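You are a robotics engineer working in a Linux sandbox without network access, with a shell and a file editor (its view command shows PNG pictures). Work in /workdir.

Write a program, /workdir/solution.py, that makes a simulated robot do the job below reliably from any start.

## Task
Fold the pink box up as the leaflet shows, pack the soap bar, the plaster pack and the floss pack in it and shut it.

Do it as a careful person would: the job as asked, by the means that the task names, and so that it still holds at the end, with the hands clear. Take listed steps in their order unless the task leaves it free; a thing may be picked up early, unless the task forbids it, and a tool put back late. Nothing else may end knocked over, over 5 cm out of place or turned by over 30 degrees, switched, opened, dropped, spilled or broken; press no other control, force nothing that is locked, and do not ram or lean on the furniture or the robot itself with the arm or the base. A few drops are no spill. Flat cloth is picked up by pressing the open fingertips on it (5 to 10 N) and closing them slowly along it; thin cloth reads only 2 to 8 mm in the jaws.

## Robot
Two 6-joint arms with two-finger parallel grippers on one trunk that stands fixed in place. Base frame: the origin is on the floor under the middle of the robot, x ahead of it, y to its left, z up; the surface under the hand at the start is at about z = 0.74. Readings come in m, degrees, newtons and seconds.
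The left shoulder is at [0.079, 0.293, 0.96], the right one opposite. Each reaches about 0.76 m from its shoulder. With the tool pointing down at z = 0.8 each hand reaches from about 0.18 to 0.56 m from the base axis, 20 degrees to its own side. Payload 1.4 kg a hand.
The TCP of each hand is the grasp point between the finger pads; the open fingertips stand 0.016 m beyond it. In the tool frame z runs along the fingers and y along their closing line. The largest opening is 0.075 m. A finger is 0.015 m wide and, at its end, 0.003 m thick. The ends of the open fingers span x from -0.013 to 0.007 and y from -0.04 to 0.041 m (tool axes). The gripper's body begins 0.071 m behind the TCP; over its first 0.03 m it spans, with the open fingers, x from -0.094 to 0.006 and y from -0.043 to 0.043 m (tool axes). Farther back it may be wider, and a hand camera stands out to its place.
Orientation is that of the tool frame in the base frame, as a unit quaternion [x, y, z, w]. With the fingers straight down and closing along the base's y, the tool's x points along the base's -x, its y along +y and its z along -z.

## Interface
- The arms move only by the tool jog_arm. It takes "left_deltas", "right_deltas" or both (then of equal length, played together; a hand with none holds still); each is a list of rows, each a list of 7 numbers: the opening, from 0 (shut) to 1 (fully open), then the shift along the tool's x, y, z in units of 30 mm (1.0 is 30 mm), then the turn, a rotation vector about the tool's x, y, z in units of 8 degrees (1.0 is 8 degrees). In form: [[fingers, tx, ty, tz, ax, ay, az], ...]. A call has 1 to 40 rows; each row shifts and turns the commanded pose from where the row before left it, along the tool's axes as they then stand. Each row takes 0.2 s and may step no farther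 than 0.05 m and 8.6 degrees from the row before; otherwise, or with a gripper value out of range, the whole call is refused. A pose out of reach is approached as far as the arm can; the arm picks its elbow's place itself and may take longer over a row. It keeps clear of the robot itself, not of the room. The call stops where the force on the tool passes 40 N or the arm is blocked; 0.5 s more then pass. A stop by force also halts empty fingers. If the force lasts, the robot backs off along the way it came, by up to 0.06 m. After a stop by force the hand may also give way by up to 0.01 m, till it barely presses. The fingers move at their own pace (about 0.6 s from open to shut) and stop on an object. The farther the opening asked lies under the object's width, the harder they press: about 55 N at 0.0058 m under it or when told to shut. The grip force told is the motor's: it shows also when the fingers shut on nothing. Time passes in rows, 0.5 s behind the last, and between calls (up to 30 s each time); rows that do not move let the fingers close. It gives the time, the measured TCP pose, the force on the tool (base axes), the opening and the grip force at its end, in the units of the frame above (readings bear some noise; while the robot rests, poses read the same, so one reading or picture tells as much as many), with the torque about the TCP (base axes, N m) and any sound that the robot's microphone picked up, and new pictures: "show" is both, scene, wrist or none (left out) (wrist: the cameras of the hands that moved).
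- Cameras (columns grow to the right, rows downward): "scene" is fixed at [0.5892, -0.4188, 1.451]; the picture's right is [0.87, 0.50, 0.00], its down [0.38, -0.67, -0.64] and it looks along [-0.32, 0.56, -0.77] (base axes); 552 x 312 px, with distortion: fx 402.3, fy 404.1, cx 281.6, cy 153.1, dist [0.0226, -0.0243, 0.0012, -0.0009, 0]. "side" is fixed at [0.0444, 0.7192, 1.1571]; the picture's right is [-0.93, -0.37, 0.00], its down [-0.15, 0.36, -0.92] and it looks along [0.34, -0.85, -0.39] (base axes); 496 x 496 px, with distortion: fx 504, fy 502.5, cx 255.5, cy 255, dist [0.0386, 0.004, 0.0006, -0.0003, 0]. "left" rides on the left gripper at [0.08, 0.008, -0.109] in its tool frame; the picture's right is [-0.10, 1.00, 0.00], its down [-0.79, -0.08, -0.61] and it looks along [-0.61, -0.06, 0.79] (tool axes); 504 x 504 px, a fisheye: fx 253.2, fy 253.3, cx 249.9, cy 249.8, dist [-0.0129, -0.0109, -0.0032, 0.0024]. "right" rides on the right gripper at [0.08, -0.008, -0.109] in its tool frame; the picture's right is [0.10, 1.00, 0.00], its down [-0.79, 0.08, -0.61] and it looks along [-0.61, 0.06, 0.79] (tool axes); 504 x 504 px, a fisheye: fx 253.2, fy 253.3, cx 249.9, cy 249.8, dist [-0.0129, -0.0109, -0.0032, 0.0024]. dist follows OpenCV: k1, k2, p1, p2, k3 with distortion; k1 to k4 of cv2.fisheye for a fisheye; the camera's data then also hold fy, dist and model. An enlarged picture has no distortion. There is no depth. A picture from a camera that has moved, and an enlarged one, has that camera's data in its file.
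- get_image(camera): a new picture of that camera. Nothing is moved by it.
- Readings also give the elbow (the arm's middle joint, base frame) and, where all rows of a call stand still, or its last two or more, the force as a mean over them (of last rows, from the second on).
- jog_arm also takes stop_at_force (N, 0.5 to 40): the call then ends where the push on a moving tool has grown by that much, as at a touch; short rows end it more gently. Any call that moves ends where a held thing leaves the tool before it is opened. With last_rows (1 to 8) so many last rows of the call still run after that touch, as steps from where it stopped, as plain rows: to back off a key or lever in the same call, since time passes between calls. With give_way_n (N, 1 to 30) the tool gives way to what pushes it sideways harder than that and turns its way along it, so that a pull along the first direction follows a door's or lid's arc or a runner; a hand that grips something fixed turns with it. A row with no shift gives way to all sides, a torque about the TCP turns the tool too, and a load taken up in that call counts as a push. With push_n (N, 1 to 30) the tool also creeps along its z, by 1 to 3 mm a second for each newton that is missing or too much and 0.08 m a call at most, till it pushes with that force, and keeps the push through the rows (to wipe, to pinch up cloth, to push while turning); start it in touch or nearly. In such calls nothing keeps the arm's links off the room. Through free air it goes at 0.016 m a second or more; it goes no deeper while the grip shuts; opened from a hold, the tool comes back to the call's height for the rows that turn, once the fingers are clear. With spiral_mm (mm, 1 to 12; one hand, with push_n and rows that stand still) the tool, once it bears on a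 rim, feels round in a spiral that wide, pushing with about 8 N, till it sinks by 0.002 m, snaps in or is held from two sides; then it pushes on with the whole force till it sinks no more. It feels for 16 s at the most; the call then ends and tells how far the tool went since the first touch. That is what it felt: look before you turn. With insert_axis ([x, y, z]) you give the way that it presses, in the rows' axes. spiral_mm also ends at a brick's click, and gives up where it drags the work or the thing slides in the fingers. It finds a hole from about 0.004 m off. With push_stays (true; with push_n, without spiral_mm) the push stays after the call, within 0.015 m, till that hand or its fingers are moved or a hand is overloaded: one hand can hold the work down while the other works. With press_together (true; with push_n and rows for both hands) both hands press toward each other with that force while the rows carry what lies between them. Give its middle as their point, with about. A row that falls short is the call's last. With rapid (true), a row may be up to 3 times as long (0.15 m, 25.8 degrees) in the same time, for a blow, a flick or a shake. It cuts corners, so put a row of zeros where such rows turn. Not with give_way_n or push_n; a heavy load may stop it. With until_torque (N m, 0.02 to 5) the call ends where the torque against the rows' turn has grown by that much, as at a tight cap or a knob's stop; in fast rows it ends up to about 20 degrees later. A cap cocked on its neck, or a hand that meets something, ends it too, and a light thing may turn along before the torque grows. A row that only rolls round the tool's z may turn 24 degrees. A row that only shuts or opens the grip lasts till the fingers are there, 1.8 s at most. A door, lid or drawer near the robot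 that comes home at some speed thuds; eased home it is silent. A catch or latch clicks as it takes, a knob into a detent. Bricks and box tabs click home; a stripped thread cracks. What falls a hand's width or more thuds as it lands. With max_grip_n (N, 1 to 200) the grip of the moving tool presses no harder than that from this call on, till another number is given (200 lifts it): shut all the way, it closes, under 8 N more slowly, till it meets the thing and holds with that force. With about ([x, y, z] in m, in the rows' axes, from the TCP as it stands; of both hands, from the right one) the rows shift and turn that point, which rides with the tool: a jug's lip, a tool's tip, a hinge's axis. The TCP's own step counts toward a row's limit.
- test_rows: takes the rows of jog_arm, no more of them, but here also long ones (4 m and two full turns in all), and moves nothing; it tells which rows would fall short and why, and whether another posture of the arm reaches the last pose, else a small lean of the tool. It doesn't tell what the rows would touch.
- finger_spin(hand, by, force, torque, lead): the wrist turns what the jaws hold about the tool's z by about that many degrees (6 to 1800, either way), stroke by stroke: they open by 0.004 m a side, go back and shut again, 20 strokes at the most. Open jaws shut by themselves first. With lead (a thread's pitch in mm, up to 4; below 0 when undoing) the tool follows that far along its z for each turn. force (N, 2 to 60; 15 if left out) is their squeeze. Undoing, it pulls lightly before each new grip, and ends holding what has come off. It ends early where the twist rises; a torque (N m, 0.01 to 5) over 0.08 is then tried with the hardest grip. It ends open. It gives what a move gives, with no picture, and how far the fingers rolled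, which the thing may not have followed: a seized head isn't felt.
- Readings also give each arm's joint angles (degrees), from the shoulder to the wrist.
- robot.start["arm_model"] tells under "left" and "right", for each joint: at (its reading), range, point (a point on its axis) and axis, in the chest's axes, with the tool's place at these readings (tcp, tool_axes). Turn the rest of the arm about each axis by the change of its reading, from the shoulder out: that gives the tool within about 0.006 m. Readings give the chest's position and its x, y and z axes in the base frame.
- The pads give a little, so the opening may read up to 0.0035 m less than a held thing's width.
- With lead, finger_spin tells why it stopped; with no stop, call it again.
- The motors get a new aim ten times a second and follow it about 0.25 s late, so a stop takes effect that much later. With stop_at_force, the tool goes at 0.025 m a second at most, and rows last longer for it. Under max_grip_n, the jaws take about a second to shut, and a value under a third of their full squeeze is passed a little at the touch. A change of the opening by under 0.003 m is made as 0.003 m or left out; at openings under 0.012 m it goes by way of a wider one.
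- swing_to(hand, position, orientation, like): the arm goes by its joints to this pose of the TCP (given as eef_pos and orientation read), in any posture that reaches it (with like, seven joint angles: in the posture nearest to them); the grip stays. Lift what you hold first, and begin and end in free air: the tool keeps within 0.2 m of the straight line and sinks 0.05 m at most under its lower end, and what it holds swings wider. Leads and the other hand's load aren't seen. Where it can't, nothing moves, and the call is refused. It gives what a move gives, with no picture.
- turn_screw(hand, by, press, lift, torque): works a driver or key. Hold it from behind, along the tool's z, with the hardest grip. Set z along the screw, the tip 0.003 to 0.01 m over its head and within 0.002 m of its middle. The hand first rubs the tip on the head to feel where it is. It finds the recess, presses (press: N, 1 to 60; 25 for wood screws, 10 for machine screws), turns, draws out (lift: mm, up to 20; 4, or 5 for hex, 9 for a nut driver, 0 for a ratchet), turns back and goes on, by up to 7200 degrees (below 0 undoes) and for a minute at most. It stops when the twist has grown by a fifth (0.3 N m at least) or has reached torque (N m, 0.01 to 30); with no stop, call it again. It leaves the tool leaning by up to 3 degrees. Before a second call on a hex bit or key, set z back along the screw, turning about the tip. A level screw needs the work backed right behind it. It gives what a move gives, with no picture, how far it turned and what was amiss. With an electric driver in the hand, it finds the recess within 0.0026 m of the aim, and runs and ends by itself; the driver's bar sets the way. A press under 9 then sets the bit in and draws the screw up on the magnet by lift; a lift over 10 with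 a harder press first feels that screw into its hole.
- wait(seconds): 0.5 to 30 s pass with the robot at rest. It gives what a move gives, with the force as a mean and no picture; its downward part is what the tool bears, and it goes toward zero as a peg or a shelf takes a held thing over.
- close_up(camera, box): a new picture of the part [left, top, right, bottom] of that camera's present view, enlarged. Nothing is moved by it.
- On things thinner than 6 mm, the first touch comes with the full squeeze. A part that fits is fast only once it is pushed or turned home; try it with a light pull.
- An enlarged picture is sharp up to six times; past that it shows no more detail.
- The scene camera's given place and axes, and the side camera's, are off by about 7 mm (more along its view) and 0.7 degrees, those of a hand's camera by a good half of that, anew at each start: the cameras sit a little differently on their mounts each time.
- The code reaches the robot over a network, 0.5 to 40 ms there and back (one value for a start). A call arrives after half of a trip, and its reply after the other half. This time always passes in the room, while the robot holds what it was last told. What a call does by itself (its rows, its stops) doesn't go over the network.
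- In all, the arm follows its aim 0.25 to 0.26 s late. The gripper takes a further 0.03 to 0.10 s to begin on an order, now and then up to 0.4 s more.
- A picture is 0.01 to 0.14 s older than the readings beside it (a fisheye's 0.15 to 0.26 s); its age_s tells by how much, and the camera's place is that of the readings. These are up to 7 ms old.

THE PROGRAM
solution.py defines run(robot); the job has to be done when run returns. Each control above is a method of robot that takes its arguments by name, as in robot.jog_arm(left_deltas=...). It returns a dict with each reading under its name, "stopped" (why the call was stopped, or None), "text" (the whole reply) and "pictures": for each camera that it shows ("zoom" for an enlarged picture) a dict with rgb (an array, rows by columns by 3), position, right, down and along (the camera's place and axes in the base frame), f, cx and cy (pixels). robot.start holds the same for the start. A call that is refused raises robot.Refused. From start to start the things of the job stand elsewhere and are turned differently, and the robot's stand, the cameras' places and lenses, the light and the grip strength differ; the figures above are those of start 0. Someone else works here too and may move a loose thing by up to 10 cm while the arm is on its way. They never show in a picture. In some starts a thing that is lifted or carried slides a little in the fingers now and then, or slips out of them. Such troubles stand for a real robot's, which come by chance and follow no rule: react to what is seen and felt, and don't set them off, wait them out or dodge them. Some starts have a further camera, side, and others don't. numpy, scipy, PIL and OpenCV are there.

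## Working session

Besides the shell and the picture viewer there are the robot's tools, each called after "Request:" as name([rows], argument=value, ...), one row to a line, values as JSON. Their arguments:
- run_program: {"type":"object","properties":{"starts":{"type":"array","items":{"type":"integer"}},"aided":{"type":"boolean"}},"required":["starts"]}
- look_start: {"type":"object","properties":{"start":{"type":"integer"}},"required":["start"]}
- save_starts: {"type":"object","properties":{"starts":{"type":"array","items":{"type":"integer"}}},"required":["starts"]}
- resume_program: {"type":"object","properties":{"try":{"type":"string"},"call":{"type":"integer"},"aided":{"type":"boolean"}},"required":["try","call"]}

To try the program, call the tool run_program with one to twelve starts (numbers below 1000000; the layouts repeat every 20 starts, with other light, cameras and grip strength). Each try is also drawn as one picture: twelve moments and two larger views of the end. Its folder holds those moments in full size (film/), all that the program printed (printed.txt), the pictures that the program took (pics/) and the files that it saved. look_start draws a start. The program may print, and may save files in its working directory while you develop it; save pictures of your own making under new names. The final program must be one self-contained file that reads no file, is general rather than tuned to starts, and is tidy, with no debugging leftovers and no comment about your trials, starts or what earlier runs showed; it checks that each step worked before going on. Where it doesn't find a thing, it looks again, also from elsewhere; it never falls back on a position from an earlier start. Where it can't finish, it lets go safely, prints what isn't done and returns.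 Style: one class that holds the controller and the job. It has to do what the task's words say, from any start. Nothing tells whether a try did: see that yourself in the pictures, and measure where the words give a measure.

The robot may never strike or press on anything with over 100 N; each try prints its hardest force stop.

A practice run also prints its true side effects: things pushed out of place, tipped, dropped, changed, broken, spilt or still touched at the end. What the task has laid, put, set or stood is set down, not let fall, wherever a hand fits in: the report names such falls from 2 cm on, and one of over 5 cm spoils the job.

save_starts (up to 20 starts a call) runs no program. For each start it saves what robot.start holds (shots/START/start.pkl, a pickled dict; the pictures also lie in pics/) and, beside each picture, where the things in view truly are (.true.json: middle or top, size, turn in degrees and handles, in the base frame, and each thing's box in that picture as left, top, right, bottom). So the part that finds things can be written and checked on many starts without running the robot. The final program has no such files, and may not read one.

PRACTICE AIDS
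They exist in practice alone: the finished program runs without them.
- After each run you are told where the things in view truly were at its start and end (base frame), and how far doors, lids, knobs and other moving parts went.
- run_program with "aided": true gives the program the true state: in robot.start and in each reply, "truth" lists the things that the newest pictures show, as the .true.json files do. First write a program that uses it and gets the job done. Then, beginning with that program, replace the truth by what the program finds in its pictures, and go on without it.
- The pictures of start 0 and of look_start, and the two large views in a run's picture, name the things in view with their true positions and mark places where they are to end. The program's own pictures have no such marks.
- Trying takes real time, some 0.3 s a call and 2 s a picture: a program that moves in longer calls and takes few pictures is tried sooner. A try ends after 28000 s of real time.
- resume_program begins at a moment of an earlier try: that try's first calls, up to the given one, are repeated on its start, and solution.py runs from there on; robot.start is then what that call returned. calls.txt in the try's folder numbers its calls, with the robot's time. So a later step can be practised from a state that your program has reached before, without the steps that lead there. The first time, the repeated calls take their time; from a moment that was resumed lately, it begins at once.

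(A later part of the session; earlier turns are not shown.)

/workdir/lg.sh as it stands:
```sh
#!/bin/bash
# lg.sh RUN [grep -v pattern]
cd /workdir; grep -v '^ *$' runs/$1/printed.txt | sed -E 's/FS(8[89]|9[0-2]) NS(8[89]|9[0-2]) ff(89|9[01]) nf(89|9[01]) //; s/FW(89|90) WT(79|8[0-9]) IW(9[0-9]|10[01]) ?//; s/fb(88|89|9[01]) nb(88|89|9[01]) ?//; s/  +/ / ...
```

```bash
cd /workdir; cat src/25_find.py
```

```text
    # ---------------------------------------------------------------- finding things

    def match_box(self, views, middle, yaws, span):
        def faces_at(yaw):
            shape = self.state[:SHAPE].copy()
            shape[BOX] = *middle, yaw
            return box_faces(shape)

        return match("box", views, faces_at, middle, yaws, span, 0.4, 4 * MM)

    def search_blank(self, views):
        """Place (x, y, yaw) of the flat blank anywhere before the robot, and its score."""
        middle, yaws = np.array([0.38, 0, TABLE]), np.radians(np.arange(-90, 270, 4))
        return best_match(self.match_box(views, middle, yaws, 0.32), middle, yaws, 4 * MM)

    def search_box(self, views):
        """Take the box to stand at the place near its last one that fits the views best."""
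        for span, turns in ((0.12, np.arange(-36, 37, 6)), (0.03, np.arange(-6, 7, 3))):
            middle, yaws = self.state[:3].copy(), self.state[3] + np.radians(turns)
            self.state[[0, 1, 3]] = best_match(self.match_box(views, middle, yaws, span), middle, yaws, 4 * MM)[0]
        self.unsettle(8, 4)

    def search_good(self, name, views, near=None, span=0.12):
        """Place (x, y, yaw) of a thing to pack, anywhere or near a place, and its score."""
        height = self.state[2] + GOODS[name][2] * MM * (1 if name == "floss pack" else 0.5)
        place, span = (np.array([0.5, 0, 0]), 0.45) if near is None else (near, span)
        for step, turns in ((3 * MM, np.arange(-90, 90, 10)), (2 * MM, np.arange(-12, 13, 4)), (MM, np.arange(-4, 5))):
            middle, yaws = np.r_[place[:2], height], place[2] + np.radians(turns)
            scores = match(name, views, lambda yaw: block_faces(name, (*middle[:2], yaw), self.state[2]), middle, yaws, span, 0.07, step)
            (place, score), span = best_match(scores, middle, yaws, step), 0.03 if step > 2 * MM else 0.01
        return place, score

    def find_blank(self):
        """Find the flat blank in all cameras' pictures, and take the side on which its lid lies."""
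        self.state[2], self.state[HANDED] = TABLE, 1
        for hand in HANDS:
            self.park(hand)
        place, score = self.search_blank([self.view(name) for name in ("scene", *HANDS)])
        if score < 0.8:
            raise Failed("the flat pink box is not in sight")
        self.state[[0, 1, 3]], self.state[HANDED] = place, np.sign(np.cos(place[2]))

    def find_box(self, groups):
        """Find the box again from above with both hands' cameras, and see how these groups of its creases stand."""
        for end, along in ((-1, -90), (1, 170)):
            hand, (x, y, _) = self.hand_at(end), carry(box_frame(self.state), along * MM * Y)
            pose = self.leaning(hand, frame([max(x, 0.3) + 0.05, y, self.state[2] + 0.24], stance(0, 5)))
            self.travel(hand, Aim(pose, OPENING, ()), ALOFT)
        pictures = {hand: self.view(hand).picture for hand in HANDS}
        self.search_box([self.placed(*pair) for pair in pictures.items()])
        for _ in range(2):
            for names in groups:
                self.choose_angles(names, [self.placed(*pair) for pair in pictures.items()])
            self.unsettle(3, 1.5)
            for pair in pictures.items():
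                self.fit_picture(*pair)
        miss = min(misfit(self.placed(*pair), self.state).sum() for pair in pictures.items())
        self.unsettle(2, 1)
        for hand in HANDS:
            self.park(hand, ALOFT)
        if miss > 0.15:
            raise Failed("the box is not in sight")

    def look_down(self, hand, x, y):
        """A view of the table around a place from above."""
        pose = self.leaning(hand, frame([x - 0.1, y, self.state[2] + 0.24], stance(0, 10)))
        self.travel(hand, Aim(pose, OPENING, ()), ALOFT)
        return self.look(hand)

    def find_goods(self, names):
        """Look the table over with both hands' cameras for these things."""
        for x, spots in ((0.48, (0.22, 0.02)), (0.56, (0.32, 0.12)), (0.4, (0.32, 0.1))):
            views = []
            for hand, side in zip(HANDS, (1, -1)):
                views += [self.look_down(hand, x, side * y) for y in spots]
                self.park(hand, ALOFT)
            found = {name: self.search_good(name, views) for name in names}
            self.goods.update({name: place for name, (place, score) in found.items() if score > 1.3})
            names = [name for name, (_, score) in found.items() if score <= 1.3]
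            if not names:
                return
        raise Failed(f"the {names[0]} is not in sight")

    def find_table_edge(self):
        """The table's near edge is the last dark line across the picture before the box."""
        picture = self.view("scene").picture
        self.fit_picture("scene", picture)
        middle, cells, step = np.array([0.3, 0, self.state[2]]), 200, 2 * MM
        rgb = balanced(overhead(self.placed("scene", picture), middle, cells, step))
        pale, light = np.abs(rgb - 1).max(-1) < 0.15, rgb.mean(-1)
        drop = pale[4:-2] & pale[6:] & (light[:-6] < 0.85 * light[4:-2]) & (light[:-6] > 0)
        places = middle[0] + (np.arange(len(drop)) - cells) * step
        lines = places[(drop.sum(1) > 50) & (places < self.state[0] - 0.08)]
        self.table_edge = lines.max() if len(lines) else self.state[0] - 0.13

    def survey(self):
        self.find_table_edge()
        self.find_goods(list(GOODS))
        self.row_end = max(self.top_of(name)[:, 0].max() for name in GOODS)

    # ---------------------------------------------------------------- making room

    def top_of(self, name, place=None):
        """Points on the top of a thing to pack, where it lies or at another place."""
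        x, y, yaw = self.goods[name] if place is None else place
        shares = np.linspace(-0.5, 0.5, 5)
        points = np.array(list(product(shares, shares, [1]))) * GOODS[name] * MM
        return carry(frame([x, y, self.state[2]], exp_turn(UP * yaw)), points)

    def points_on(self, panels):
        poses = panel_poses(self.state)[0]
        return np.vstack([carry(poses[name], GRIDS[name]) for name in panels])

    def obstacles(self, but):
        """Points on the robot's plate, on the box and on the things to pack, but for one."""
        tops = [self.top_of(name, place) for name, place in {**self.goods, **self.packed}.items() if name != but]
        return np.vstack([ROBOT_PLATE, self.points_on(CREASES), *tops])

    @staticmethod
    def leeway(aim, points):
        """How far (mm) the points stay from the hand."""
        local, half = carry(np.linalg.inv(aim.pose), points) / MM, aim.width / 2
        blocks = [(-18, 7, half + 5, -1, 16), (-33, 7, half + 8, -18, -1), (-48, 7, half + 14, -30, -18), (-62, 7, half + 19, -42, -30),
                  (-94, 7, max(half + 24, 43), -86, -42), (-75, -13, 31, -190, -86), (-90, 5, 55, -250, -190), (-15, 110, 27, -141, -97)]
        return min(outside(local, (x0, -y, z0), (x1, y, z1)) for x0, x1, y, z0, z1 in blocks)

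    def over_good(self, place, yaw, lean, height, width, force=None):
        """Aim that puts the fingertips at a height over a place on the table."""
        axes, point = stance(np.degrees(yaw), lean), np.r_[place[:2], self.state[2] + height * MM]
        return Aim(frame(point - axes @ TIP * MM, axes), width, () if force is None else [(force, point)])

    def foot(self, hand):
        return self.forward(hand, self.joints[hand])[1][0][:2]

    def hands_for(self, place):
        return sorted(HANDS, key=lambda hand: np.linalg.norm(place[:2] - self.foot(hand)))

    def go_over(self, hand, aim):
        """Bring one hand over the things to pack, with the other out of the way."""
        self.park(HANDS[hand == "left"])
        self.travel(hand, aim)

    def sight(self, hand, name, sure=False):
        """Look at a thing from close by. Returns whether it lies where it was thought to; if that is sure, it is not searched for."""
        known = self.goods[name]
        place, score = self.search_good(name, [self.look(hand)], known, 0.03 if sure else 0.12)
        if score < 0.65:
            if not sure:
                self.park(hand, ALOFT)
                self.find_goods([name])
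            return sure
        place[2] = known[2] + wrapped(place[2] - known[2], np.pi / 2 if name == "floss pack" else np.pi)
        self.goods[name] = place
        return np.linalg.norm(place[:2] - known[:2]) < 12 * MM and abs(place[2] - known[2]) < 0.2

    def drag_path(self, hand, name, target):
        """Aims that slide a thing to the target with two fingertips on its top; None if there are none."""
        start, obstacles = self.goods[name], self.obstacles(name)
        way, out = target - start, start[:2] - self.foot(hand)
        push = 2.5 * np.r_[way[:2], 0] / max(np.linalg.norm(way[:2]), 0.03)

        def step(share, aside):
            yaw = np.arctan2(out[1], out[0]) + aside + (share - 0.2) * 1.35 * way[2]
            for lean in range(20, 48, 3):
                aim = self.over_good(start + share * way, yaw, lean, GOODS[name][2], GOODS[name][1] - 14, push * (share > 0) - 7 * UP)
                if self.within_reach(hand, [aim, drawn_back(aim, -15), drawn_back(aim, -10, 15)], 20):
                    return aim if min(self.leeway(drawn_back(aim, 0, up), obstacles) for up in (0, 50, 100, 150)) > 4 else None
            return None

        for aside in np.radians(ASIDES):
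            path = list(takewhile(bool, (step(share, aside) for share in np.linspace(0, 1, 6))))
            if len(path) == 6:
                return path
        return None

    def dragging_hand(self, name, target):
        return next((hand for hand in self.hands_for(self.goods[name]) if self.drag_path(hand, name, target)), None)

    def drag(self, name, target):
        """Slide a thing to the target (x, y, yaw); it is left alone if it is found to lie elsewhere than was thought."""
        hand = self.dragging_hand(name, target)
        if hand is None:
            raise Failed(f"the {name} is out of reach")
        self.go_over(hand, drawn_back(self.drag_path(hand, name, target)[0], 35, 25)._replace(width=OPENING))
        path = self.sight(hand, name) and self.drag_path(hand, name, target)
        if path:
            self.move(hand, [drawn_back(path[0], 0, 10)], 15)
            self.settle(hand, drawn_back(path[0], 0, 10), 1.5 * MM)
            self.move(hand, [drawn_back(path[0], 0)] + path, 8)
            self.goods[name] = np.r_[carry(self.tool(hand), TIP * MM)[:2], target[2]]
            self.ease(hand, 12)
            self.move(hand, [drawn_back(Aim(self.tool(hand), OPENING, ()), 30, 20)])
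            self.sight(hand, name)
        return hand

    def standing_at(self, site):
        """The box's x, y and yaw in the room for a site, whose y counts toward the lid and whose yaw brings the lid nearer."""
        x, y, yaw = site
        return np.array([x, y, yaw] if self.state[HANDED] > 0 else [x, -y, np.pi - yaw])

    def room_at(self, place, stage, points):
        """How far (mm) the points are from the box's footprint at a place, and how much too near the robot it is."""
        box = box_frame([place[0], place[1], 0, place[2], self.state[HANDED]])
        local = carry(np.linalg.inv(box), points)[:, :2] / MM
        short = max(max(least, self.table_edge) - carry(box, np.r_[point, 0] * MM)[0] for point, least in stage.outposts)
        return min(outside(local, *corners) for corners in stage.footprint), max(short / MM, 0)

    def spare(self, name):
        """How far a thing can go back toward the end of the row."""
        spare = self.row_end - self.top_of(name)[:, 0].max()
        return spare if spare > 15 * MM else 0

    def make_room(self, name, side):
        """Slide the box by a side (0: flat) to where a stage of the work has room, and first push back what lies in the way."""
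        stage = STAGES[name]
        lined_up = np.vstack([self.top_of(good) + self.spare(good) * X for good in self.goods] + [np.full((1, 3), 9.0)])

        def cost(place):
            room, short = self.room_at(place, stage, lined_up)
            miss = place - self.standing_at((stage.x, stage.y, stage.swing * (place[0] - 0.32)))
            miss[2] = wrapped(miss[2])
            return np.square([*(miss / (0.02, 0.025, 0.03 if stage.swing else 0.09)), max(14 - room, 0) / 4, short / 2]).sum()

        sites = product(stage.x + np.arange(-0.05, 0.061, 0.005), stage.y + np.arange(-0.03, 0.031, 0.015), np.radians(np.arange(0, 15) if stage.swing else np.arange(-8, 11, 2)))
        best = min(map(self.standing_at, sites), key=cost)
        for good in list(self.goods):
            for _ in range(3):
                room = self.room_at(best, stage, self.top_of(good))[0]
                if room < 8 and self.spare(good):
                    self.park(self.drag(good, self.goods[good] + min(self.spare(good), (25 - room) * MM) * X))
        for _ in range(2):
            if cost(self.state[[0, 1, 3]]) > cost(best) + 3:
                self.park(self.shift_box(side, best) if side else self.drag_blank(best))
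        self.site = best

    def keep_site(self):
        """Slide the box back if it has been moved off the place where it is packed and shut."""
        miss = self.state[[0, 1, 3]] - self.site
        if np.linalg.norm(miss[:2]) > 35 * MM or abs(wrapped(miss[2])) > np.radians(4.5):
            self.make_room("lid", 1)

    # ---------------------------------------------------------------- folding
```

```bash
cd /workdir; cat src/20_see.py; cat src/50_job.py
```

```text
    # ---------------------------------------------------------------- estimation

    def absorb(self, derivative, miss, noise):
        """Kalman update with measurements that miss their prediction by this much."""
        spread = derivative @ self.covariance @ derivative.T + np.diag(np.square(noise) * np.ones(len(miss)))
        gain = np.linalg.solve(spread, derivative @ self.covariance).T
        self.state += gain @ miss
        self.covariance -= gain @ spread @ gain.T

    def expect(self, name, degrees, doubt):
        """Forget what was known of a crease, and take it to stand within doubt of these degrees."""
        place = FOLD[name]
        self.state[place] = np.radians(degrees)
        self.covariance[place], self.covariance[:, place] = 0, 0
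        self.covariance[place, place] = np.radians(doubt) ** 2

    def unsettle(self, shift, degrees):
        """Allow for the box having been moved by about that much."""
        self.covariance[BOX, BOX] += np.diag([shift * MM, shift * MM, 0, np.radians(degrees)]) ** 2

    def angle(self, name):
        return np.degrees(self.state[FOLD[name]])

    def camera(self, name, picture):
        """A camera's true pose, and the derivative of its shift and turn by the state."""
        if name in FIXED:
            given, error = given_camera(picture), self.state[FIXED[name]]
            derivative = np.zeros((6, STATES))
            derivative[:, FIXED[name]] = np.eye(6)
            return frame(given[:3, 3] + error[:3], exp_turn(error[3:]) @ given[:3, :3]), derivative
        mount = self.mount[name] @ nudge(self.state[ARM[name]["mount"]])
        tool, derivative = self.true_tool(name, self.joints[name], about=mount[:3, 3])
        pose = tool @ mount
        derivative[:, ARM[name]["mount"]] = np.kron(np.eye(2), pose[:3, :3])
        return pose, derivative

    def find_fingertips(self, hand, picture):
        """Learn how the hand's camera sits on its mount from where it shows the open fingertips."""
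        bright = picture["rgb"].max(-1).astype(np.float32)
        along, across = np.arange(-26, 16, 0.25), np.arange(-18, 18, 0.25)
        place = ARM[hand]["mount"]
        for side in (-1, 1):
            tip = np.array([4.5 * MM, side * (self.reading[hand + "_width"] / 2 + 1.2 * MM), 16.5 * MM])
            mount = self.mount[hand] @ nudge(self.state[place])
            pixel = project(picture, mount, tip)
            ahead = unit(pixel - project(picture, mount, tip + np.array([0, side, -10]) * MM))
            aside = np.array([-ahead[1], ahead[0]])
            patch = sample(bright, pixel + along[:, None, None] * ahead + across[None, :, None] * aside)
            dark, light = np.percentile(patch, [4, 70])
            labels = cv2.connectedComponents((patch < (dark + light) / 2).astype(np.uint8))[1]
            if light < 1.6 * dark or not labels[0].any():
                continue
            finger = labels == np.bincount(labels[0][labels[0] > 0]).argmax()
            end = np.nonzero(finger.any(1))[0].max()
            near_end = finger[max(end - 12, 0):end - 4]
            if end < 20 or end > len(along) - 4 or near_end.sum(1).max() > 40:
                continue
            seen = pixel + along[end] * ahead + (near_end * across).sum() / near_end.sum() * aside
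            derivative = np.zeros((2, STATES))
            derivative[:, place] = np.array([project(picture, mount @ nudge(1e-4 * e), tip) - pixel for e in np.eye(6)]).T / 1e-4
            self.absorb(derivative, seen - pixel, 0.5)

    def visible_rims(self, shape, camera):
        """Sample points on the rims of the panels' faces that the camera sees."""
        poses, _ = panel_poses(shape)
        eye = camera[:3, 3]
        parts = []
        for index, (name, (points, normals, joined)) in enumerate(RIMS.items()):
            facing = np.sign(carry(np.linalg.inv(poses[name]), eye)[2])
            keep = joined == ""
            parts.append((np.full(keep.sum(), index), points[keep] + facing * CARD / 2 * UP, normals[keep]))
        owner, points, normals = (np.concatenate(column) for column in zip(*parts))
        stack = np.array(list(poses.values()))[owner]
        room = np.einsum("nij,nj->ni", stack[:, :3, :3], points) + stack[:, :3, 3]
        seen = np.ones(len(owner), bool)
        for index, name in enumerate(PANELS):
            back = np.linalg.inv(poses[name])
            local, origin = carry(back, room), carry(back, eye)
            behind = (local[:, 2] * np.sign(origin[2]) < -CARD) & (owner != index)
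            share = local[:, 2] / (local[:, 2] - origin[2] + 1e-12)
            seen &= ~(behind & on_panel(name, local + share[:, None] * (origin - local), 1.5 * MM))
        return owner[seen], points[seen], normals[seen]

    @staticmethod
    def rim_pixels(picture, camera, shape, owner, points):
        """Pixels of panel points and their derivative by the camera's pose and the box's shape."""
        poses, axes = panel_poses(shape)
        stack = np.array(list(poses.values()))[owner]
        room = np.einsum("nij,nj->ni", stack[:, :3, :3], points) + stack[:, :3, 3]
        pixels = project(picture, camera, room)
        by_point = np.stack([project(picture, camera, room + 1e-5 * e) - pixels for e in np.eye(3)], -1) / 1e-5
        motion = np.zeros((len(room), 3, 6 + SHAPE))
        motion[:, :, :3], motion[:, :, 6:9] = -np.eye(3), np.eye(3)
        for k, e in enumerate(np.eye(3)):
            motion[:, :, 3 + k] = -np.cross(e, room - camera[:3, 3])
        motion[:, :, 9] = np.cross(UP, room - shape[:3])
        for index, name in enumerate(PANELS):
            rows = owner == index
            while name != "base":
                motion[rows, :, 6 + FOLD[name]] = np.cross(axes[name][1], room[rows] - axes[name][0])
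                name = PANELS[name][0]
        return pixels, by_point @ motion

    @staticmethod
    def match_rims(layers, pixels, normals, reach):
        """Offset along each normal of the step from pink card to something else; nan where none shows."""
        offsets = np.arange(-reach - 4, reach + 4.01, 0.5)
        pinkness, light, redness = (sample(layer, pixels[:, None] + normals[:, None] * offsets[:, None]) for layer in layers)
        fits = (pinkness[:, :-16] > 0.07) & (pinkness[:, 16:] < 0.05) & (light[:, 16:] > 0.65 * light[:, :-16])
        step = np.nan_to_num(np.where(fits, redness[:, 6:-10] - redness[:, 10:-6], 0))
        rows, best = np.arange(len(step)), step.argmax(1)
        inside = np.clip(best, 1, step.shape[1] - 2)
        a, b, c = (step[rows, inside + k] for k in (-1, 0, 1))
        fine = np.clip(0.5 * (a - c) / np.minimum(a - 2 * b + c, -1e-6), -0.5, 0.5)
        return np.where((b > 8) & (best == inside), offsets[8:-8][inside] + 0.5 * fine, np.nan)

    def fit_picture(self, name, picture):
        """Fit the box's outline to a picture and update the state."""
        rgb = cv2.GaussianBlur(picture["rgb"].astype(np.float32), (0, 0), 0.7)
        redness = rgb[..., 0] - rgb[..., 1]
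        layers = redness / (rgb[..., 0] + rgb[..., 1] + 20), rgb.mean(-1), redness
        start, derivative = self.camera(name, picture)
        link = np.vstack([derivative, np.eye(SHAPE, STATES)])
        prior = link @ self.covariance @ link.T + np.diag([0.0003 ** 2] * 3 + [0.001 ** 2] * 3 + [1e-10] * SHAPE)
        firmness = np.linalg.inv(prior)
        change = np.zeros(6 + SHAPE)

        def shifted():
            return frame(start[:3, 3] + change[:3], exp_turn(change[3:6]) @ start[:3, :3]), self.state[:SHAPE] + change[6:]

        for reach in (30, 20, 12, 6, 4, 3):
            camera, shape = shifted()
            owner, points, outward = self.visible_rims(shape, camera)
            pixels, _ = self.rim_pixels(picture, camera, shape, owner, points)
            along = self.rim_pixels(picture, camera, shape, owner, points + MM * np.cross(UP, outward))[0] - pixels
            out = self.rim_pixels(picture, camera, shape, owner, points + MM * outward)[0] - pixels
            normals = np.c_[along[:, 1], -along[:, 0]] / (np.linalg.norm(along, axis=1)[:, None] + 1e-9)
            normals *= np.sign((normals * out).sum(1))[:, None]
            found = self.match_rims(layers, pixels, normals, reach)
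            good = np.isfinite(found)
            if good.sum() < 20:
                return
            owner, points, normals, targets = owner[good], points[good], normals[good], (pixels + found[:, None] * normals)[good]
            for _ in range(4):
                pixels, slope = self.rim_pixels(picture, *shifted(), owner, points)
                miss, slope = ((targets - pixels) * normals).sum(1), np.einsum("ni,nij->nj", normals, slope)
                width = max(0.7, reach / 5)
                weight = 1 / (1 + (miss / width) ** 2) / (1.5 * width) ** 2
                evidence = slope.T @ (slope * weight[:, None])
                change += np.linalg.solve(evidence + firmness, slope.T @ (weight * miss) - firmness @ change)
        gain = self.covariance @ link.T @ firmness
        self.state += gain @ change
        self.covariance -= gain @ (prior - np.linalg.inv(evidence + firmness)) @ gain.T
        self.covariance = (self.covariance + self.covariance.T) / 2

    def view(self, name):
        """A picture taken at rest, and the true pose of its camera."""
        self.wait(0.5)
        return self.placed(name, self.robot.get_image(camera=name)["pictures"][name])

    def placed(self, name, picture):
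        return View(picture, self.camera(name, picture)[0])

    def fit_view(self, name, view):
        """Fit the box to a view. Returns the misfit that is left."""
        self.fit_picture(name, view.picture)
        return misfit(self.placed(name, view.picture), self.state).sum()

    def look(self, hand, view=None):
        """Learn from a hand's camera how the box stands. Fails if it has been moved, so that the step begins anew."""
        view = view or self.view(hand)
        before = self.state.copy(), self.covariance.copy()
        miss = self.fit_view(hand, view)
        if miss > 0.04:
            fitted, self.state, self.covariance = (self.state, self.covariance), before[0].copy(), before[1].copy()
            self.search_box([view])
            if self.fit_view(hand, view) > 0.8 * miss:
                self.state, self.covariance = fitted if miss < 0.25 else before
            if miss >= 0.25 or np.linalg.norm(self.state[:2] - before[0][:2]) > 20 * MM:
                raise Failed("the box is not where it was")
        return self.placed(hand, view.picture)

    def choose_angles(self, names, views, doubt=8):
        """Take these creases to stand as they are believed to, unless other angles fit the views clearly better."""
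        def cost(angles):
            for name, degrees in zip(names, angles):
                self.expect(name, degrees, doubt if angles == believed else 8)
            return np.mean([misfit(view, self.state).sum() for view in views]) + 0.006 * (angles != believed)

        believed = tuple(map(self.angle, names))
        cost(min([believed, *product((0, 20, 40, 60, 80, 95), repeat=len(names))], key=cost))

    def inspect(self, hand, name, degrees, doubt=8):
        """Look whether a crease stands at about these degrees or has sprung back, and measure it."""
        view = self.view(hand)
        self.expect(name, degrees, doubt)
        self.unsettle(2, 1)
        self.fit_picture(hand, view.picture)
        self.choose_angles([name], [self.placed(hand, view.picture)], doubt)
        self.unsettle(2, 1)
        self.look(hand, view)

    # ---------------------------------------------------------------- the job

    def set_up(self):
        self.find_blank()
        self.calibrate()
        self.survey()

    def back_off(self):
        """Set down what is carried, let go of the box and park the hands."""
        if self.carried:
            (hand, aim), self.carried = self.carried, None
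            self.travel(hand, aim, 72)
        for hand in HANDS:
            self.let_go(hand, self.width(hand) + 15)
        for hand in HANDS:
            self.park(hand, ALOFT)

    def attempt(self, step, creases, tries=5):
        """Do a step, and after a mishap find the box again and begin the step anew. Returns whether it got done."""
        for number in range(tries + 1):
            try:
                if number:
                    self.back_off()
                if number == tries:
                    break
                if number and step != self.set_up:
                    self.find_box(creases)
                step()
                return True
            except (Failed, self.robot.Refused) as trouble:
                print(f"Mishap: {trouble}.")
        return False

    def steps(self):
        """The steps of the job, each with the groups of creases that a mishap in it may leave at unknown angles."""
        sides, ears, wings = ([[name] for name in CREASES if name.endswith(kind)] for kind in ("side", "ear", ("wing", "flap")))
        lid = [["back wall", "lid"], ["flap"]]
        return [("find the box and the things", self.set_up, []),
                ("fold the sides up", self.fold_sides, sides),
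                ("fold the ears in", self.fold_ears, ears),
                ("roll the front wall", self.fold_front, [["front wall", "inner wall"]]),
                ("raise the back wall", self.raise_back, lid),
                ("fold the lid's wings and flap in", self.fold_lid, lid[:1] + wings),
                ("pack the things", self.pack, lid),
                ("shut the lid", self.shut, lid)]

    def do_job(self):
        steps = self.steps()
        for number, (_, step, creases) in enumerate(steps):
            if not self.attempt(step, creases):
                print("Not done:", "; ".join(words for words, _, _ in steps[number:]) + ".")
                return
        print("The box is folded, packed and shut.")


def run(robot):
    BoxPacker(robot).do_job()
```

```bash
cd /workdir; ls runs/085_start124 runs/085_start124/pics | head -60; W=220 ./lg.sh 085_start124 | grep -v 'held thing' | head -30; cat dev/lk.py dev/vw.py
```

```text
runs/085_start124:
calls.txt
film
film.png
jogs.pkl
look_011.pkl
look_014.pkl
look_017.pkl
look_020.pkl
look_023.pkl
look_027.pkl
look_030.pkl
look_033.pkl
look_036.pkl
look_039.pkl
look_045.pkl
look_048.pkl
look_052.pkl
look_069.pkl
look_072.pkl
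look_075.pkl
look_078.pkl
look_081.pkl
look_085.pkl
look_102.pkl
look_105.pkl
look_108.pkl
look_111.pkl
look_114.pkl
look_118.pkl
look_135.pkl
look_138.pkl
look_141.pkl
look_144.pkl
look_147.pkl
look_151.pkl
pics
printed.txt
solution.py

runs/085_start124/pics:
000_left.json
000_left.png
000_right.json
000_right.png
000_scene.json
000_scene.png
000_side.json
000_side.png
005_scene.json
005_scene.png
007_left.json
007_left.png
009_right.json
009_right.png
013_right.json
013_right.png
016_right.json
016_right.png
020_right.json
 look #11 right calibrate: m[17] err[6.3 149.9 0. ] -178.2 hand[15.9 -8.4 15.4]
 look #14 right calibrate: m[56, 371] err[7.4 151.1 0. ] -178.2 hand[5.1 -1.3 0.1]
 look #17 right calibrate: m[37] err[5.2 151.5 0. ] -178.0 hand[0.4 -1.8 -2.6]
 look #20 right calibrate: m[33] err[5.7 150.6 0. ] -177.5 hand[1.2 -0.4 -0.6]
 look #23 right calibrate: m[16] err[6.4 151.2 0. ] -177.5 hand[-0.5 0.9 -1.2]
 look #27 left calibrate: m[51, 111] err[4.8 151.5 0. ] -177.4 hand[11.9 15.2 5.5]
 look #30 left calibrate: m[42, 4357] err[4.2 151.8 0. ] -177.3 hand[1.9 3.5 0.9]
 look #33 left calibrate: m[36] err[1.3 154.1 0. ] -177.2 hand[-4. 6.3 -3.9]
 look #36 left calibrate: m[21] err[-0.5 155.2 0. ] -177.0 hand[-0.3 1.9 2.7]
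 look #39 left calibrate: m[31] err[0.1 154.8 0. ] -177.1 hand[2.9 -2.8 1.5]
 look #45 left look_down: m[90, 59] err[-12.2 152. 0. ] 174.5 hand[-0.4 -0. -0.5]
 look #48 left look_down: m[57, 56] err[-13.7 150.6 0. ] 174.8 hand[-5.8 3.9 -4.3]
 look #52 right look_down: m[109, 56] err[-15.3 126.8 0. ] 176.6 hand[-0.7 -0. -1. ]
 72.8 #52 MISHAP Failed ['set_up', 'survey', 'find_goods', 'look_down', 'look', 'look']: box(481 -8 10.0 t0) 
Mishap: the box is not where it was.
 look #69 left calibrate: m[2] err[14.1 19.8 0. ] 0.4 hand[2. 4.1 -11.1]
 look #72 left calibrate: m[0] err[10.7 19.5 0. ] 0.7 hand[-5.2 1. -4.6]
 look #75 left calibrate: m[1] err[10.2 19.2 0. ] 0.8 hand[-1.2 3.4 -1.5]
 look #78 left calibrate: m[0] err[8.9 18.8 0. ] 1.0 hand[-1.6 -0.7 0.9]
 look #81 left calibrate: m[2] err[9. 17.6 0. ] 0.9 hand[0.6 1.4 -2.5]
 look #85 right calibrate: m[55, 6] err[5.3 -11.6 0. ] 1.4 hand[-1. 0.2 -10.5]
115.7 #85 MISHAP Failed ['set_up', 'calibrate', 'look', 'look']: box(481 -8 10.0 t0) 
Mishap: the box is not where it was.
 look #102 left calibrate: m[2] err[17.8 21.3 0. ] 0.4 hand[5.9 -0.3 -5.2]
 look #105 left calibrate: m[0] err[15.7 21.3 0. ] 0.7 hand[-1.6 1. -4.5]
 look #108 left calibrate: m[1] err[15.3 21.2 0. ] 0.7 hand[-1.2 2.2 -2.1]
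 look #111 left calibrate: m[0] err[14.5 21. 0. ] 0.8 hand[-0.4 -0.4 0.8]
 look #114 left calibrate: m[2] err[14.3 20. 0. ] 0.9 hand[1.3 0.6 -2.9]
 look #118 right calibrate: m[62, 6] err[0.4 -8.7 0. ] 1.6 hand[-1. 0.3 -9.4]
159.3 #118 MISHAP Failed ['set_up', 'calibrate', 'look', 'look']: box(481 -8 10.0 t0) 
import pickle,sys,numpy as np,cv2
sys.path.insert(0,'/workdir')
from solution import *
np.set_printoptions(precision=1,suppress=True)
out=[]
for spec in sys.argv[1:]:
    run,n=spec.split(':');d=pickle.load(open('runs/%s/look_%03d.pkl'%(run,int(n)),'rb'));s=object.__new__(BoxPacker);s.__dict__.update(d);s.state=d['after'];h=d['name']
    v=s.placed(h,d['picture']);im=d['picture']['rgb'].copy()
    for name,pose in panel_poses(s.state)[0].items():
        for u in project(v.picture,v.camera,carry(pose,RIMS[name][0])):cv2.circle(im,tuple(int(round(x)) for x in u),0,(0,255,0),-1)
    print(spec,h,'tips',s.fingertip(h,1),s.fingertip(h,-1),'box',d['true'][:2]*1000,np.degrees(d['true'][3]).round(),{SHORT[k]:int(np.degrees(d['true'][FOLD[k]])) for k in SHORT if abs(d['true'][FOLD[k]])>.03},np.degrees(s.joints[h]))
    out.append(im[40:400,40:464])
cv2.imwrite('pics/m.png',np.hstack(out)[...,::-1])
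import pickle,sys,numpy as np,cv2
sys.path.insert(0,'/workdir')
from solution import *
rows=[]
for spec in sys.argv[1:]:
    run,n=spec.split(':');d=pickle.load(open('runs/%s/view_%s.pkl'%(run,n),'rb'));v=View(*d['v'][0]);name=d['name']
    c=np.array(d['T'][name]['centre']);mid=np.r_[c[:2],d['state'][2]+0.018]
    o=overhead(v,mid,100,MM);L=likeness(name,o,MM)
    m=np.dstack([(L[...,0]>0)*255,(L[...,1]>0)*120,(L[...,0]<0)*120]).astype(np.uint8)
    rows.append(np.vstack([o.astype(np.uint8),m]))
cv2.imwrite('pics/m.png',np.hstack(rows)[...,::-1])
```

```bash
cd /workdir; python3 -c "
import cv2,numpy as np
d='runs/085_start124/pics/'
a=[cv2.imread(d+n) for n in ('005_scene.png','007_left.png','009_right.png')]
a[0]=np.vstack([a[0],np.zeros((504-312,552,3),np.uint8)])
cv2.imwrite('pics/m.png',np.hstack(a))"; sed -n '/^def overhead/,/^def misfit/p' src/00_head.py; sed -n '/^def misfit/,/^class /p' src/00_head.py; sed -n '/def calibrate/,/def pinch_lift/p' src/30_fold.py
```

```text
def overhead(view, middle, cells, step):
    """The view as seen from straight above, on a square grid of a level plane; rows go along x. Black where unseen."""
    offsets = np.arange(-cells, cells + 1) * step
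    points = np.stack(np.meshgrid(offsets, offsets, [0.0], indexing="ij"), -1)[:, :, 0] + middle
    pixels = project(view.picture, view.camera, points).astype(np.float32)
    return cv2.remap(view.picture["rgb"], pixels[..., 0], pixels[..., 1], cv2.INTER_LINEAR).astype(np.float32)


def shadow(view, faces, middle, cells, step):
    """The cells of such a grid that the faces (polygons in the room) hide from the view."""
    eye, hidden = view.camera[:3, 3], np.zeros((2 * cells + 1,) * 2, np.uint8)
    for face in faces:
        reach = 1 / np.maximum((eye[2] - face[:, 2:]) / (eye[2] - middle[2]), 0.25)
        corners = (eye + (face - eye) * reach - middle)[:, 1::-1] / step + cells
        cv2.fillPoly(hidden, [np.round(corners * 16).astype(np.int32)], 1, shift=4)
    return hidden


def balanced(rgb):
    """Colours as shares of those of the pale table nearby."""
    light = rgb.mean(-1)
    pale = (np.ptp(rgb, axis=-1) < 0.2 * light) & (light > 0.55 * np.percentile(light, 90))
    if pale.sum() < 50:
        return rgb / 180
    typical = np.median(rgb[pale], axis=0)
    pale &= np.ptp(rgb / typical, axis=-1) < 0.07 * light / typical.mean()
    small = cv2.resize(np.dstack([rgb, np.ones_like(light)]) * pale[..., None], (24, 24), interpolation=cv2.INTER_AREA)
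    near = cv2.resize(cv2.GaussianBlur(small, (0, 0), 1.2), light.shape[::-1]) + 0.01 * np.r_[typical, 1]
    return (rgb * near[..., 3:] / near[..., :3]).astype(np.float32)


def disc(radius):
    return cv2.getStructuringElement(cv2.MORPH_ELLIPSE, (2 * round(radius) + 1,) * 2)


def likeness(name, rgb, step):
    """Two layers of an overhead picture: how much it looks like the named thing, and like what that stands on."""
    red, green, blue = np.moveaxis(balanced(rgb), -1, 0)
    total = red + green + blue + 0.1
    pink = ((red - green) / total > 0.055) & ((red - green) / total < 0.3) & (blue > 0.9 * green) & (total > 0.4)
    like, ground = pink, total > 1.5
    if name in GOODS:
        like = {"soap bar": (green - blue) / total > 0.14,
                "plaster pack": (red - np.maximum(green, blue)) / total > 0.22,
                "floss pack": (blue > red) & (blue > 1.08) | ((blue - red) / total > 0.03) & (blue > 0.7)}[name]
        like = cv2.morphologyEx((like & (total > 0.3)).astype(np.uint8), cv2.MORPH_CLOSE, disc(5 * MM / step))
        for blob in cv2.findContours(like, cv2.RETR_EXTERNAL, cv2.CHAIN_APPROX_SIMPLE)[0]:
            if max(cv2.minAreaRect(blob)[1]) * step < 0.11:
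                cv2.fillConvexPoly(like, cv2.convexHull(blob), 1)
        ground = pink | ground & (np.abs(red - blue) / total < 0.12)
    return np.dstack([np.where(like, 1, -1.0 * (total > 1.5)), np.where(like, -1, ground)]).astype(np.float32)


def match(name, views, faces_at, middle, yaws, span, radius, step):
    """How well a thing's shadow fits its colour, for each yaw and each shift from the middle by up to span.

    Each view that shows the thing wholly adds about 1 there.
    """
    cells = round(radius / step)
    scores = np.zeros((len(yaws),) + (2 * round(span / step) + 1,) * 2, np.float32)
    for view in views:
        layers = likeness(name, overhead(view, middle, cells + round(span / step), step), step)
        for score, yaw in zip(scores, yaws):
            inside = shadow(view, faces_at(yaw), middle, cells, step)
            ring = cv2.dilate(inside, disc(9 * MM / step)) - inside
            pattern = np.dstack([part / max(part.sum(), 1) / 2 for part in (inside, ring)])
            score += cv2.matchTemplate(layers, pattern.astype(np.float32), cv2.TM_CCORR)
    return scores


def best_match(scores, middle, yaws, step):
    """The best place (x, y, yaw) of a match, and its score."""
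    turned, row, column = np.unravel_index(scores.argmax(), scores.shape)
    return np.r_[middle[:2] + (np.array([row, column]) - scores.shape[1] // 2) * step, yaws[turned]], float(scores.max())


def block_faces(name, place, table):
    """The faces that show a thing's colour: of the white floss pack only the top does."""
    length, width, height = np.multiply(GOODS[name], MM)
    ring = np.array([(1, 1, 0), (-1, 1, 0), (-1, -1, 0), (1, -1, 0)]) * (length / 2, width / 2, 0)
    low = carry(frame([*place[:2], table], exp_turn(UP * place[2])), ring)
    high = low + height * UP
    sides = [np.array([low[i - 1], low[i], high[i], high[i - 1]]) for i in range(4)]
    return [high] + sides * (name != "floss pack")


def box_faces(shape):
    return [carry(pose, np.c_[outline(name), np.zeros(len(outline(name)))]) for name, pose in panel_poses(shape)[0].items()]


def misfit(view, shape):
def misfit(view, shape):
    """Shares of the box's picture in which card shows beside a box of this shape, and in which the table shows through it."""
    red, green, blue = np.moveaxis(cv2.GaussianBlur(view.picture["rgb"].astype(np.float32), (0, 0), 1), -1, 0)
    pinkness = (red - green) / (red + green + 20)
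    pink = (pinkness > 0.07) & (pinkness < 0.35) & (blue > 0.85 * green)
    pale = (pinkness < 0.04) & (green > 0.6 * np.percentile(green, 90))
    inside = np.zeros(pink.shape, np.uint8)
    for name, pose in panel_poses(shape)[0].items():
        cv2.fillPoly(inside, [np.round(project(view.picture, view.camera, carry(pose, RIMS[name][0]))).astype(np.int32)], 1)
    blobs = cv2.connectedComponents(cv2.morphologyEx(pink.astype(np.uint8), cv2.MORPH_OPEN, disc(2)))[1]
    card = np.isin(blobs, blobs[inside > 0]) & (blobs > 0)
    slack = disc(3 * MM * view.picture["f"] / np.linalg.norm(view.camera[:3, 3] - shape[:3]) + 1)
    return np.array([(card & (cv2.dilate(inside, slack) == 0)).sum(), (pale & (cv2.erode(inside, slack) > 0)).sum()]) / max(inside.sum(), 1)


def panel_grid(name):
    corners = outline(name)
    spans = [np.linspace(low, high, 2 + round((high - low) / 0.012)) for low, high in zip(corners.min(0), corners.max(0))]
    grid = np.array(list(product(*spans, [0.0])))
    return grid[on_panel(name, grid, 0.1 * MM)]


RIMS = {name: rim_samples(name) for name in PANELS}
GRIDS = {name: np.vstack([panel_grid(name), RIMS[name][0]]) for name in PANELS}


    def calibrate(self):
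        """Show the blank to each hand's camera from the postures in which the hand will work."""
        views = [((20, 30, 105), 40, 15), ((0, 60, 55), 90, 25), ((-50, -20, 55), 90, 20), ((60, 0, 55), 80, 30), ((0, 40, 65), 0, 10)]
        for end in (1, -1):
            self.park(self.hand_at(end))
        for end in (1, -1):
            hand = self.hand_at(end)
            for number, ((x, y, z), yaw, lean) in enumerate(views):
                aims = [self.aim((x + out, end * y, z), stance(-end * yaw, lean), OPENING) for out in range(0, 100, 10)]
                aim = next((aim for aim in aims if self.leeway(aim, ROBOT_PLATE) > 14), aims[-1])
                self.travel(hand, aim._replace(pose=self.leaning(hand, aim.pose)), 60)
                picture = self.view(hand).picture
                if number < 3:
                    self.find_fingertips(hand, picture)
                self.look(hand, self.placed(hand, picture))
            self.park(hand)

    def press_on(self, hand, x, y, axes, force=21):
        """Hold the card down on the table with the shut fingers."""
        point = np.array([x, y, 3])
        for share in (1, 0.75):
            self.travel(hand, self.aim(point - 55 * axes[:, 2], axes))
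            self.look(hand)
            self.move(hand, [self.aim(point - 12 * axes[:, 2], axes)], 20)
            if self.move(hand, [self.aim(point, axes), self.aim(point, axes, force=-share * force * UP)], 10):
                return
        raise Failed(f"the {hand} hand cannot hold the card down")

    def pinch_lean(self, hand, name, edge, yaw, width, least=0):
        """The least lean with which the hand can pinch up this edge; None if there is none."""
        outward = crease_of(name)[1]
        outer, inside = round(outward @ turn(UP, yaw) @ Y), edge + (4 - width) * outward + 3 * UP
        for lean in range(least, 40, 5):
            aims = [self.aim(inside + (8, 0, up), stance(yaw, lean, outer * roll), width, -outer) for roll, up in ((-3, 18), (-3, -10), (32, 0))]
            if self.within_reach(hand, aims):
                return lean
        return None

    def pinch_lift(self, hand, name, edge, yaw, width, least_lean):
```

View /workdir/pics/m.png

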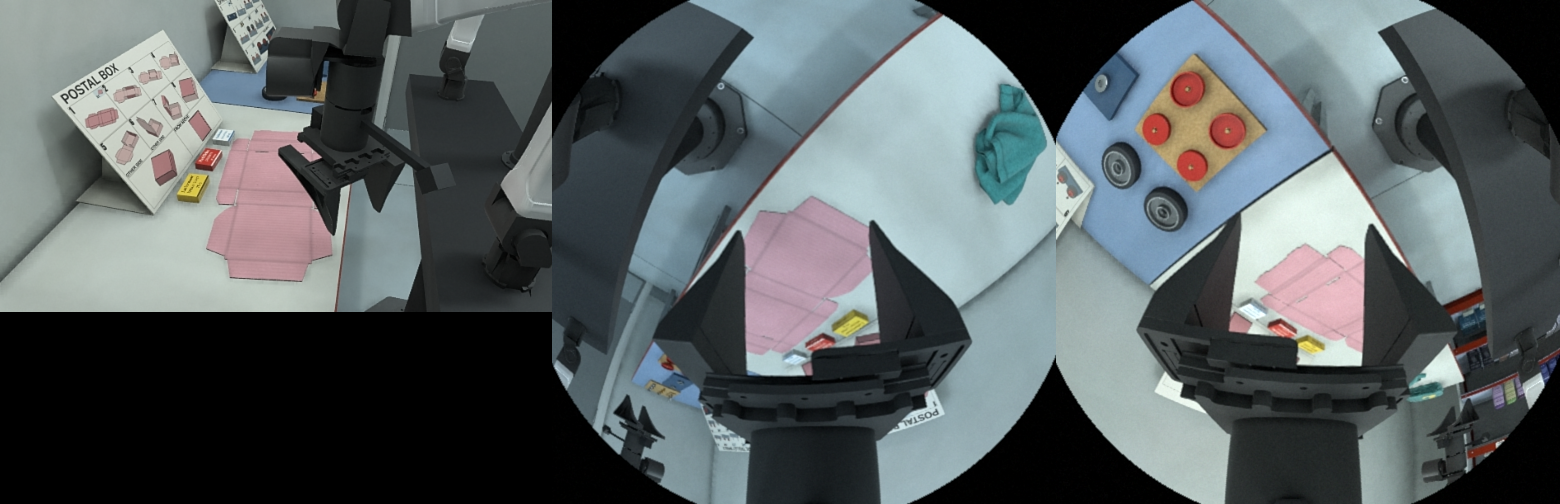

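```bash
cd /workdir; sed -n '/^class BoxPacker/,/def aim(/p' src/00_head.py src/10_arm.py | head -120; cat runs/085_start124/pics/007_left.json; head -12 runs/085_start124/calls.txt | cut -c1-160
```

```text
class BoxPacker:
    """Controller for the two arms, estimator of the box and of the arms' errors, and the job itself."""

    def __init__(self, robot):
        self.robot = robot
        self.reading = robot.start
        self.model = robot.start["arm_model"]
        self.chest = frame(robot.start["chest position"], np.array(robot.start["chest axes"]).T)
        self.command = {hand: self.read_pose(hand) for hand in HANDS}
        self.opening = {hand: OPENING for hand in HANDS}
        self.joints = {hand: self.read_joints(hand) for hand in HANDS}
        self.slack = {hand: np.zeros(6) for hand in HANDS}
        self.mount = {hand: np.linalg.inv(self.read_pose(hand)) @ given_camera(robot.start["pictures"][hand])
                      for hand in HANDS}
        self.adrift, self.clicks, self.strokes_done = set(), 0, 0
        self.goods, self.packed, self.carried = {}, {}, None
        self.table_edge, self.row_end, self.site = None, None, None
        self.state = np.zeros(STATES)
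        spread = np.zeros(STATES)
        spread[BOX] = 0.01, 0.01, 0.003, 0.03
        for hand in HANDS:
            for kind, values in ARM_PRIOR.items():
                spread[ARM[hand][kind]] = values
        for place in FIXED.values():
            spread[place] = [0.006] * 3 + [0.01] * 3
        self.covariance = np.diag(spread ** 2)

    # ---------------------------------------------------------------- kinematics

    def read_pose(self, hand):
        return frame(self.reading[hand + "_eef_pos"], Rotation.from_quat(self.reading[hand + "_orientation"]).as_matrix())

    def read_joints(self, hand):
        return np.radians(self.reading[hand + "_joint angles"])[JOINTS]

    def forward(self, hand, joints):
        """Tool pose, and a point on and the direction of each joint's axis."""
        model = self.model[hand]
        pose, points, axes = self.chest, [], []
        for angle, j in zip(joints, JOINTS):
            point, axis = np.array(model["point"][j]), unit(model["axis"][j])
            points.append(carry(pose, point))
            axes.append(pose[:3, :3] @ axis)
            rotation = exp_turn(axis * (angle - np.radians(model["at"][j])))
            pose = pose @ frame(point - rotation @ point, rotation)
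        return pose @ frame(model["tcp"], np.array(model["tool_axes"]).T), np.array(points), np.array(axes)

    def inverse(self, hand, pose, seed):
        """Joint angles near the seed that give the pose; None where there are none."""
        joints = np.array(seed)
        for _ in range(25):
            now, points, axes = self.forward(hand, joints)
            miss = np.r_[pose[:3, 3] - now[:3, 3], log_turn(pose[:3, :3] @ now[:3, :3].T)]
            if np.abs(miss).max() < 2e-4:
                return joints
            jacobian = np.vstack([np.cross(axes, now[:3, 3] - points).T, axes.T])
            step = np.linalg.solve(jacobian.T @ jacobian + 1e-5 * np.eye(6), jacobian.T @ miss)
            joints = joints + step * min(1.0, 0.5 / np.abs(step).max())
        return None

    def joint_room(self, hand, joints, bent=30):
        """Degrees left to the nearest joint limit. The arm is unsteady when stretched, so the elbow has to stay bent that much."""
        if joints is None:
            return -90.0
        low, high = np.array(self.model[hand]["range"], float)[JOINTS].T
        low[2] = max(low[2], bent)
        return min((np.degrees(joints) - low).min(), (high - np.degrees(joints)).min())

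    def error_factors(self, hand, joints):
        """What each kind of joint error is multiplied by in this posture."""
        tool, points, axes = self.forward(hand, joints)
        masses = [(1.4, points[1:3].mean(0)), (1.0, points[2:4].mean(0)), (0.45, points[4]), (0.4, points[5]),
                  (0.7, carry(tool, [-0.04, 0, -0.1]))]
        torque = np.array([sum(mass * 9.81 * np.cross(UP, centre - points[j]) @ axes[j]
                               for mass, centre in masses[max(j - 1, 0):]) for j in range(6)])
        middle = np.radians([35, 35, 90, 35, 90, 0])
        return {"zero": np.ones(6), "gain": joints - middle, "sag": torque - [0, 10, 5, 0, 0, 0],
                "play": self.slack[hand], "local": np.ones(6)}

    def true_tool(self, hand, joints, about=None):
        """Where the tool truly is at these joint readings.

        With about (a point in the tool frame) also the derivative of its shift and turn by the state.
        """
        places, factors = ARM[hand], self.error_factors(hand, joints)
        tool, points, axes = self.forward(hand, joints + sum(self.state[places[k]] * f for k, f in factors.items()))
        foot = frame(points[0], np.eye(3))
        tool = foot @ nudge(self.state[places["foot"]]) @ np.linalg.inv(foot) @ tool
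        if about is None:
            return tool
        point = carry(tool, about)
        by_joint = np.vstack([np.cross(axes, point - points).T, axes.T])
        derivative = np.zeros((6, STATES))
        for kind, factor in factors.items():
            derivative[:, places[kind]] = by_joint * factor
        derivative[:, places["foot"]] = np.block([[np.eye(3), -skew(point - points[0])], [np.zeros((3, 3)), np.eye(3)]])
        return tool, derivative

    def tool(self, hand):
        return self.true_tool(hand, self.joints[hand])

    def as_read(self, hand, pose, seed):
        """The reading, and its joint angles, at which the tool truly stands at this pose."""
        aim, joints = pose, seed
        for _ in range(2):
            joints = self.inverse(hand, aim, joints)
            if joints is None:
                return aim, None
            aim = pose @ np.linalg.inv(self.true_tool(hand, joints)) @ self.forward(hand, joints)[0]
        return aim, self.inverse(hand, aim, joints)

    def travelled(self, hand, joints):
        """Note a change of posture: the gears' play goes to one side, and local errors are forgotten."""
        change = joints - self.joints[hand]
        self.joints[hand] = joints
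        self.slack[hand] = np.clip(self.slack[hand] - change / 0.005, -1, 1)
        place, keep = ARM[hand]["local"], np.exp(-np.linalg.norm(change) / 1.0)
        self.state[place] *= keep
        self.covariance[place] *= keep
        self.covariance[:, place] *= keep
{"position": [0.2339, 0.4285, 1.0838], "right": [0.7705, 0.6374, 0.0105], "down": [0.464, -0.572, 0.6764], "along": [0.4371, -0.5162, -0.7365], "f": 253.2, "cx": 249.9, "cy": 249.8, "fy": 253.3, "dist": [-0.0129, -0.0109, -0.0032, 0.0024], "model": "fisheye", "age_s": 0.228}1 2.2 s jog_arm
2 4.6 s jog_arm
3 5.7 s wait
4 5.7 s get_image
5 6.7 s wait
6 6.7 s get_image
7 7.7 s wait
8 7.8 s get_image
9 14.3 s jog_arm
10 15.3 s wait
11 15.3 s get_image
12 18.0 s jog_arm
```

```bash
cd /workdir; cat dev/full.py | head -150; cat dev/fresh.py
```

```text
def go(s,after=None,until=None):
    L=[x[1:] for x in s.steps()];names=[s.TAGS[f.__name__] for f,_ in L]
    for n,f in list(zip(names,L))[names.index(after)+1 if after else 0:]:
        if not s.attempt(*f,s.tries):print('NOT DONE',n);return
        if n==until:break
    print('DONE')
def auto(robot,*paths):
    for p in paths:
        d=pickle.load(open('/workdir/runs/%s/ck_%s.pkl'%tuple(p.split(':')),'rb'))
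        if abs(d['reading']['time']-robot.start['time'])<3 and np.abs(np.subtract(d['reading']['left_eef_pos'],robot.start['left_eef_pos'])).max()<.003:return resume(robot,p)
    raise SystemExit('no checkpoint %s'%robot.start['time'])
def run(robot):
    s=fresh(robot);s.truth(robot.start);go(s)
```

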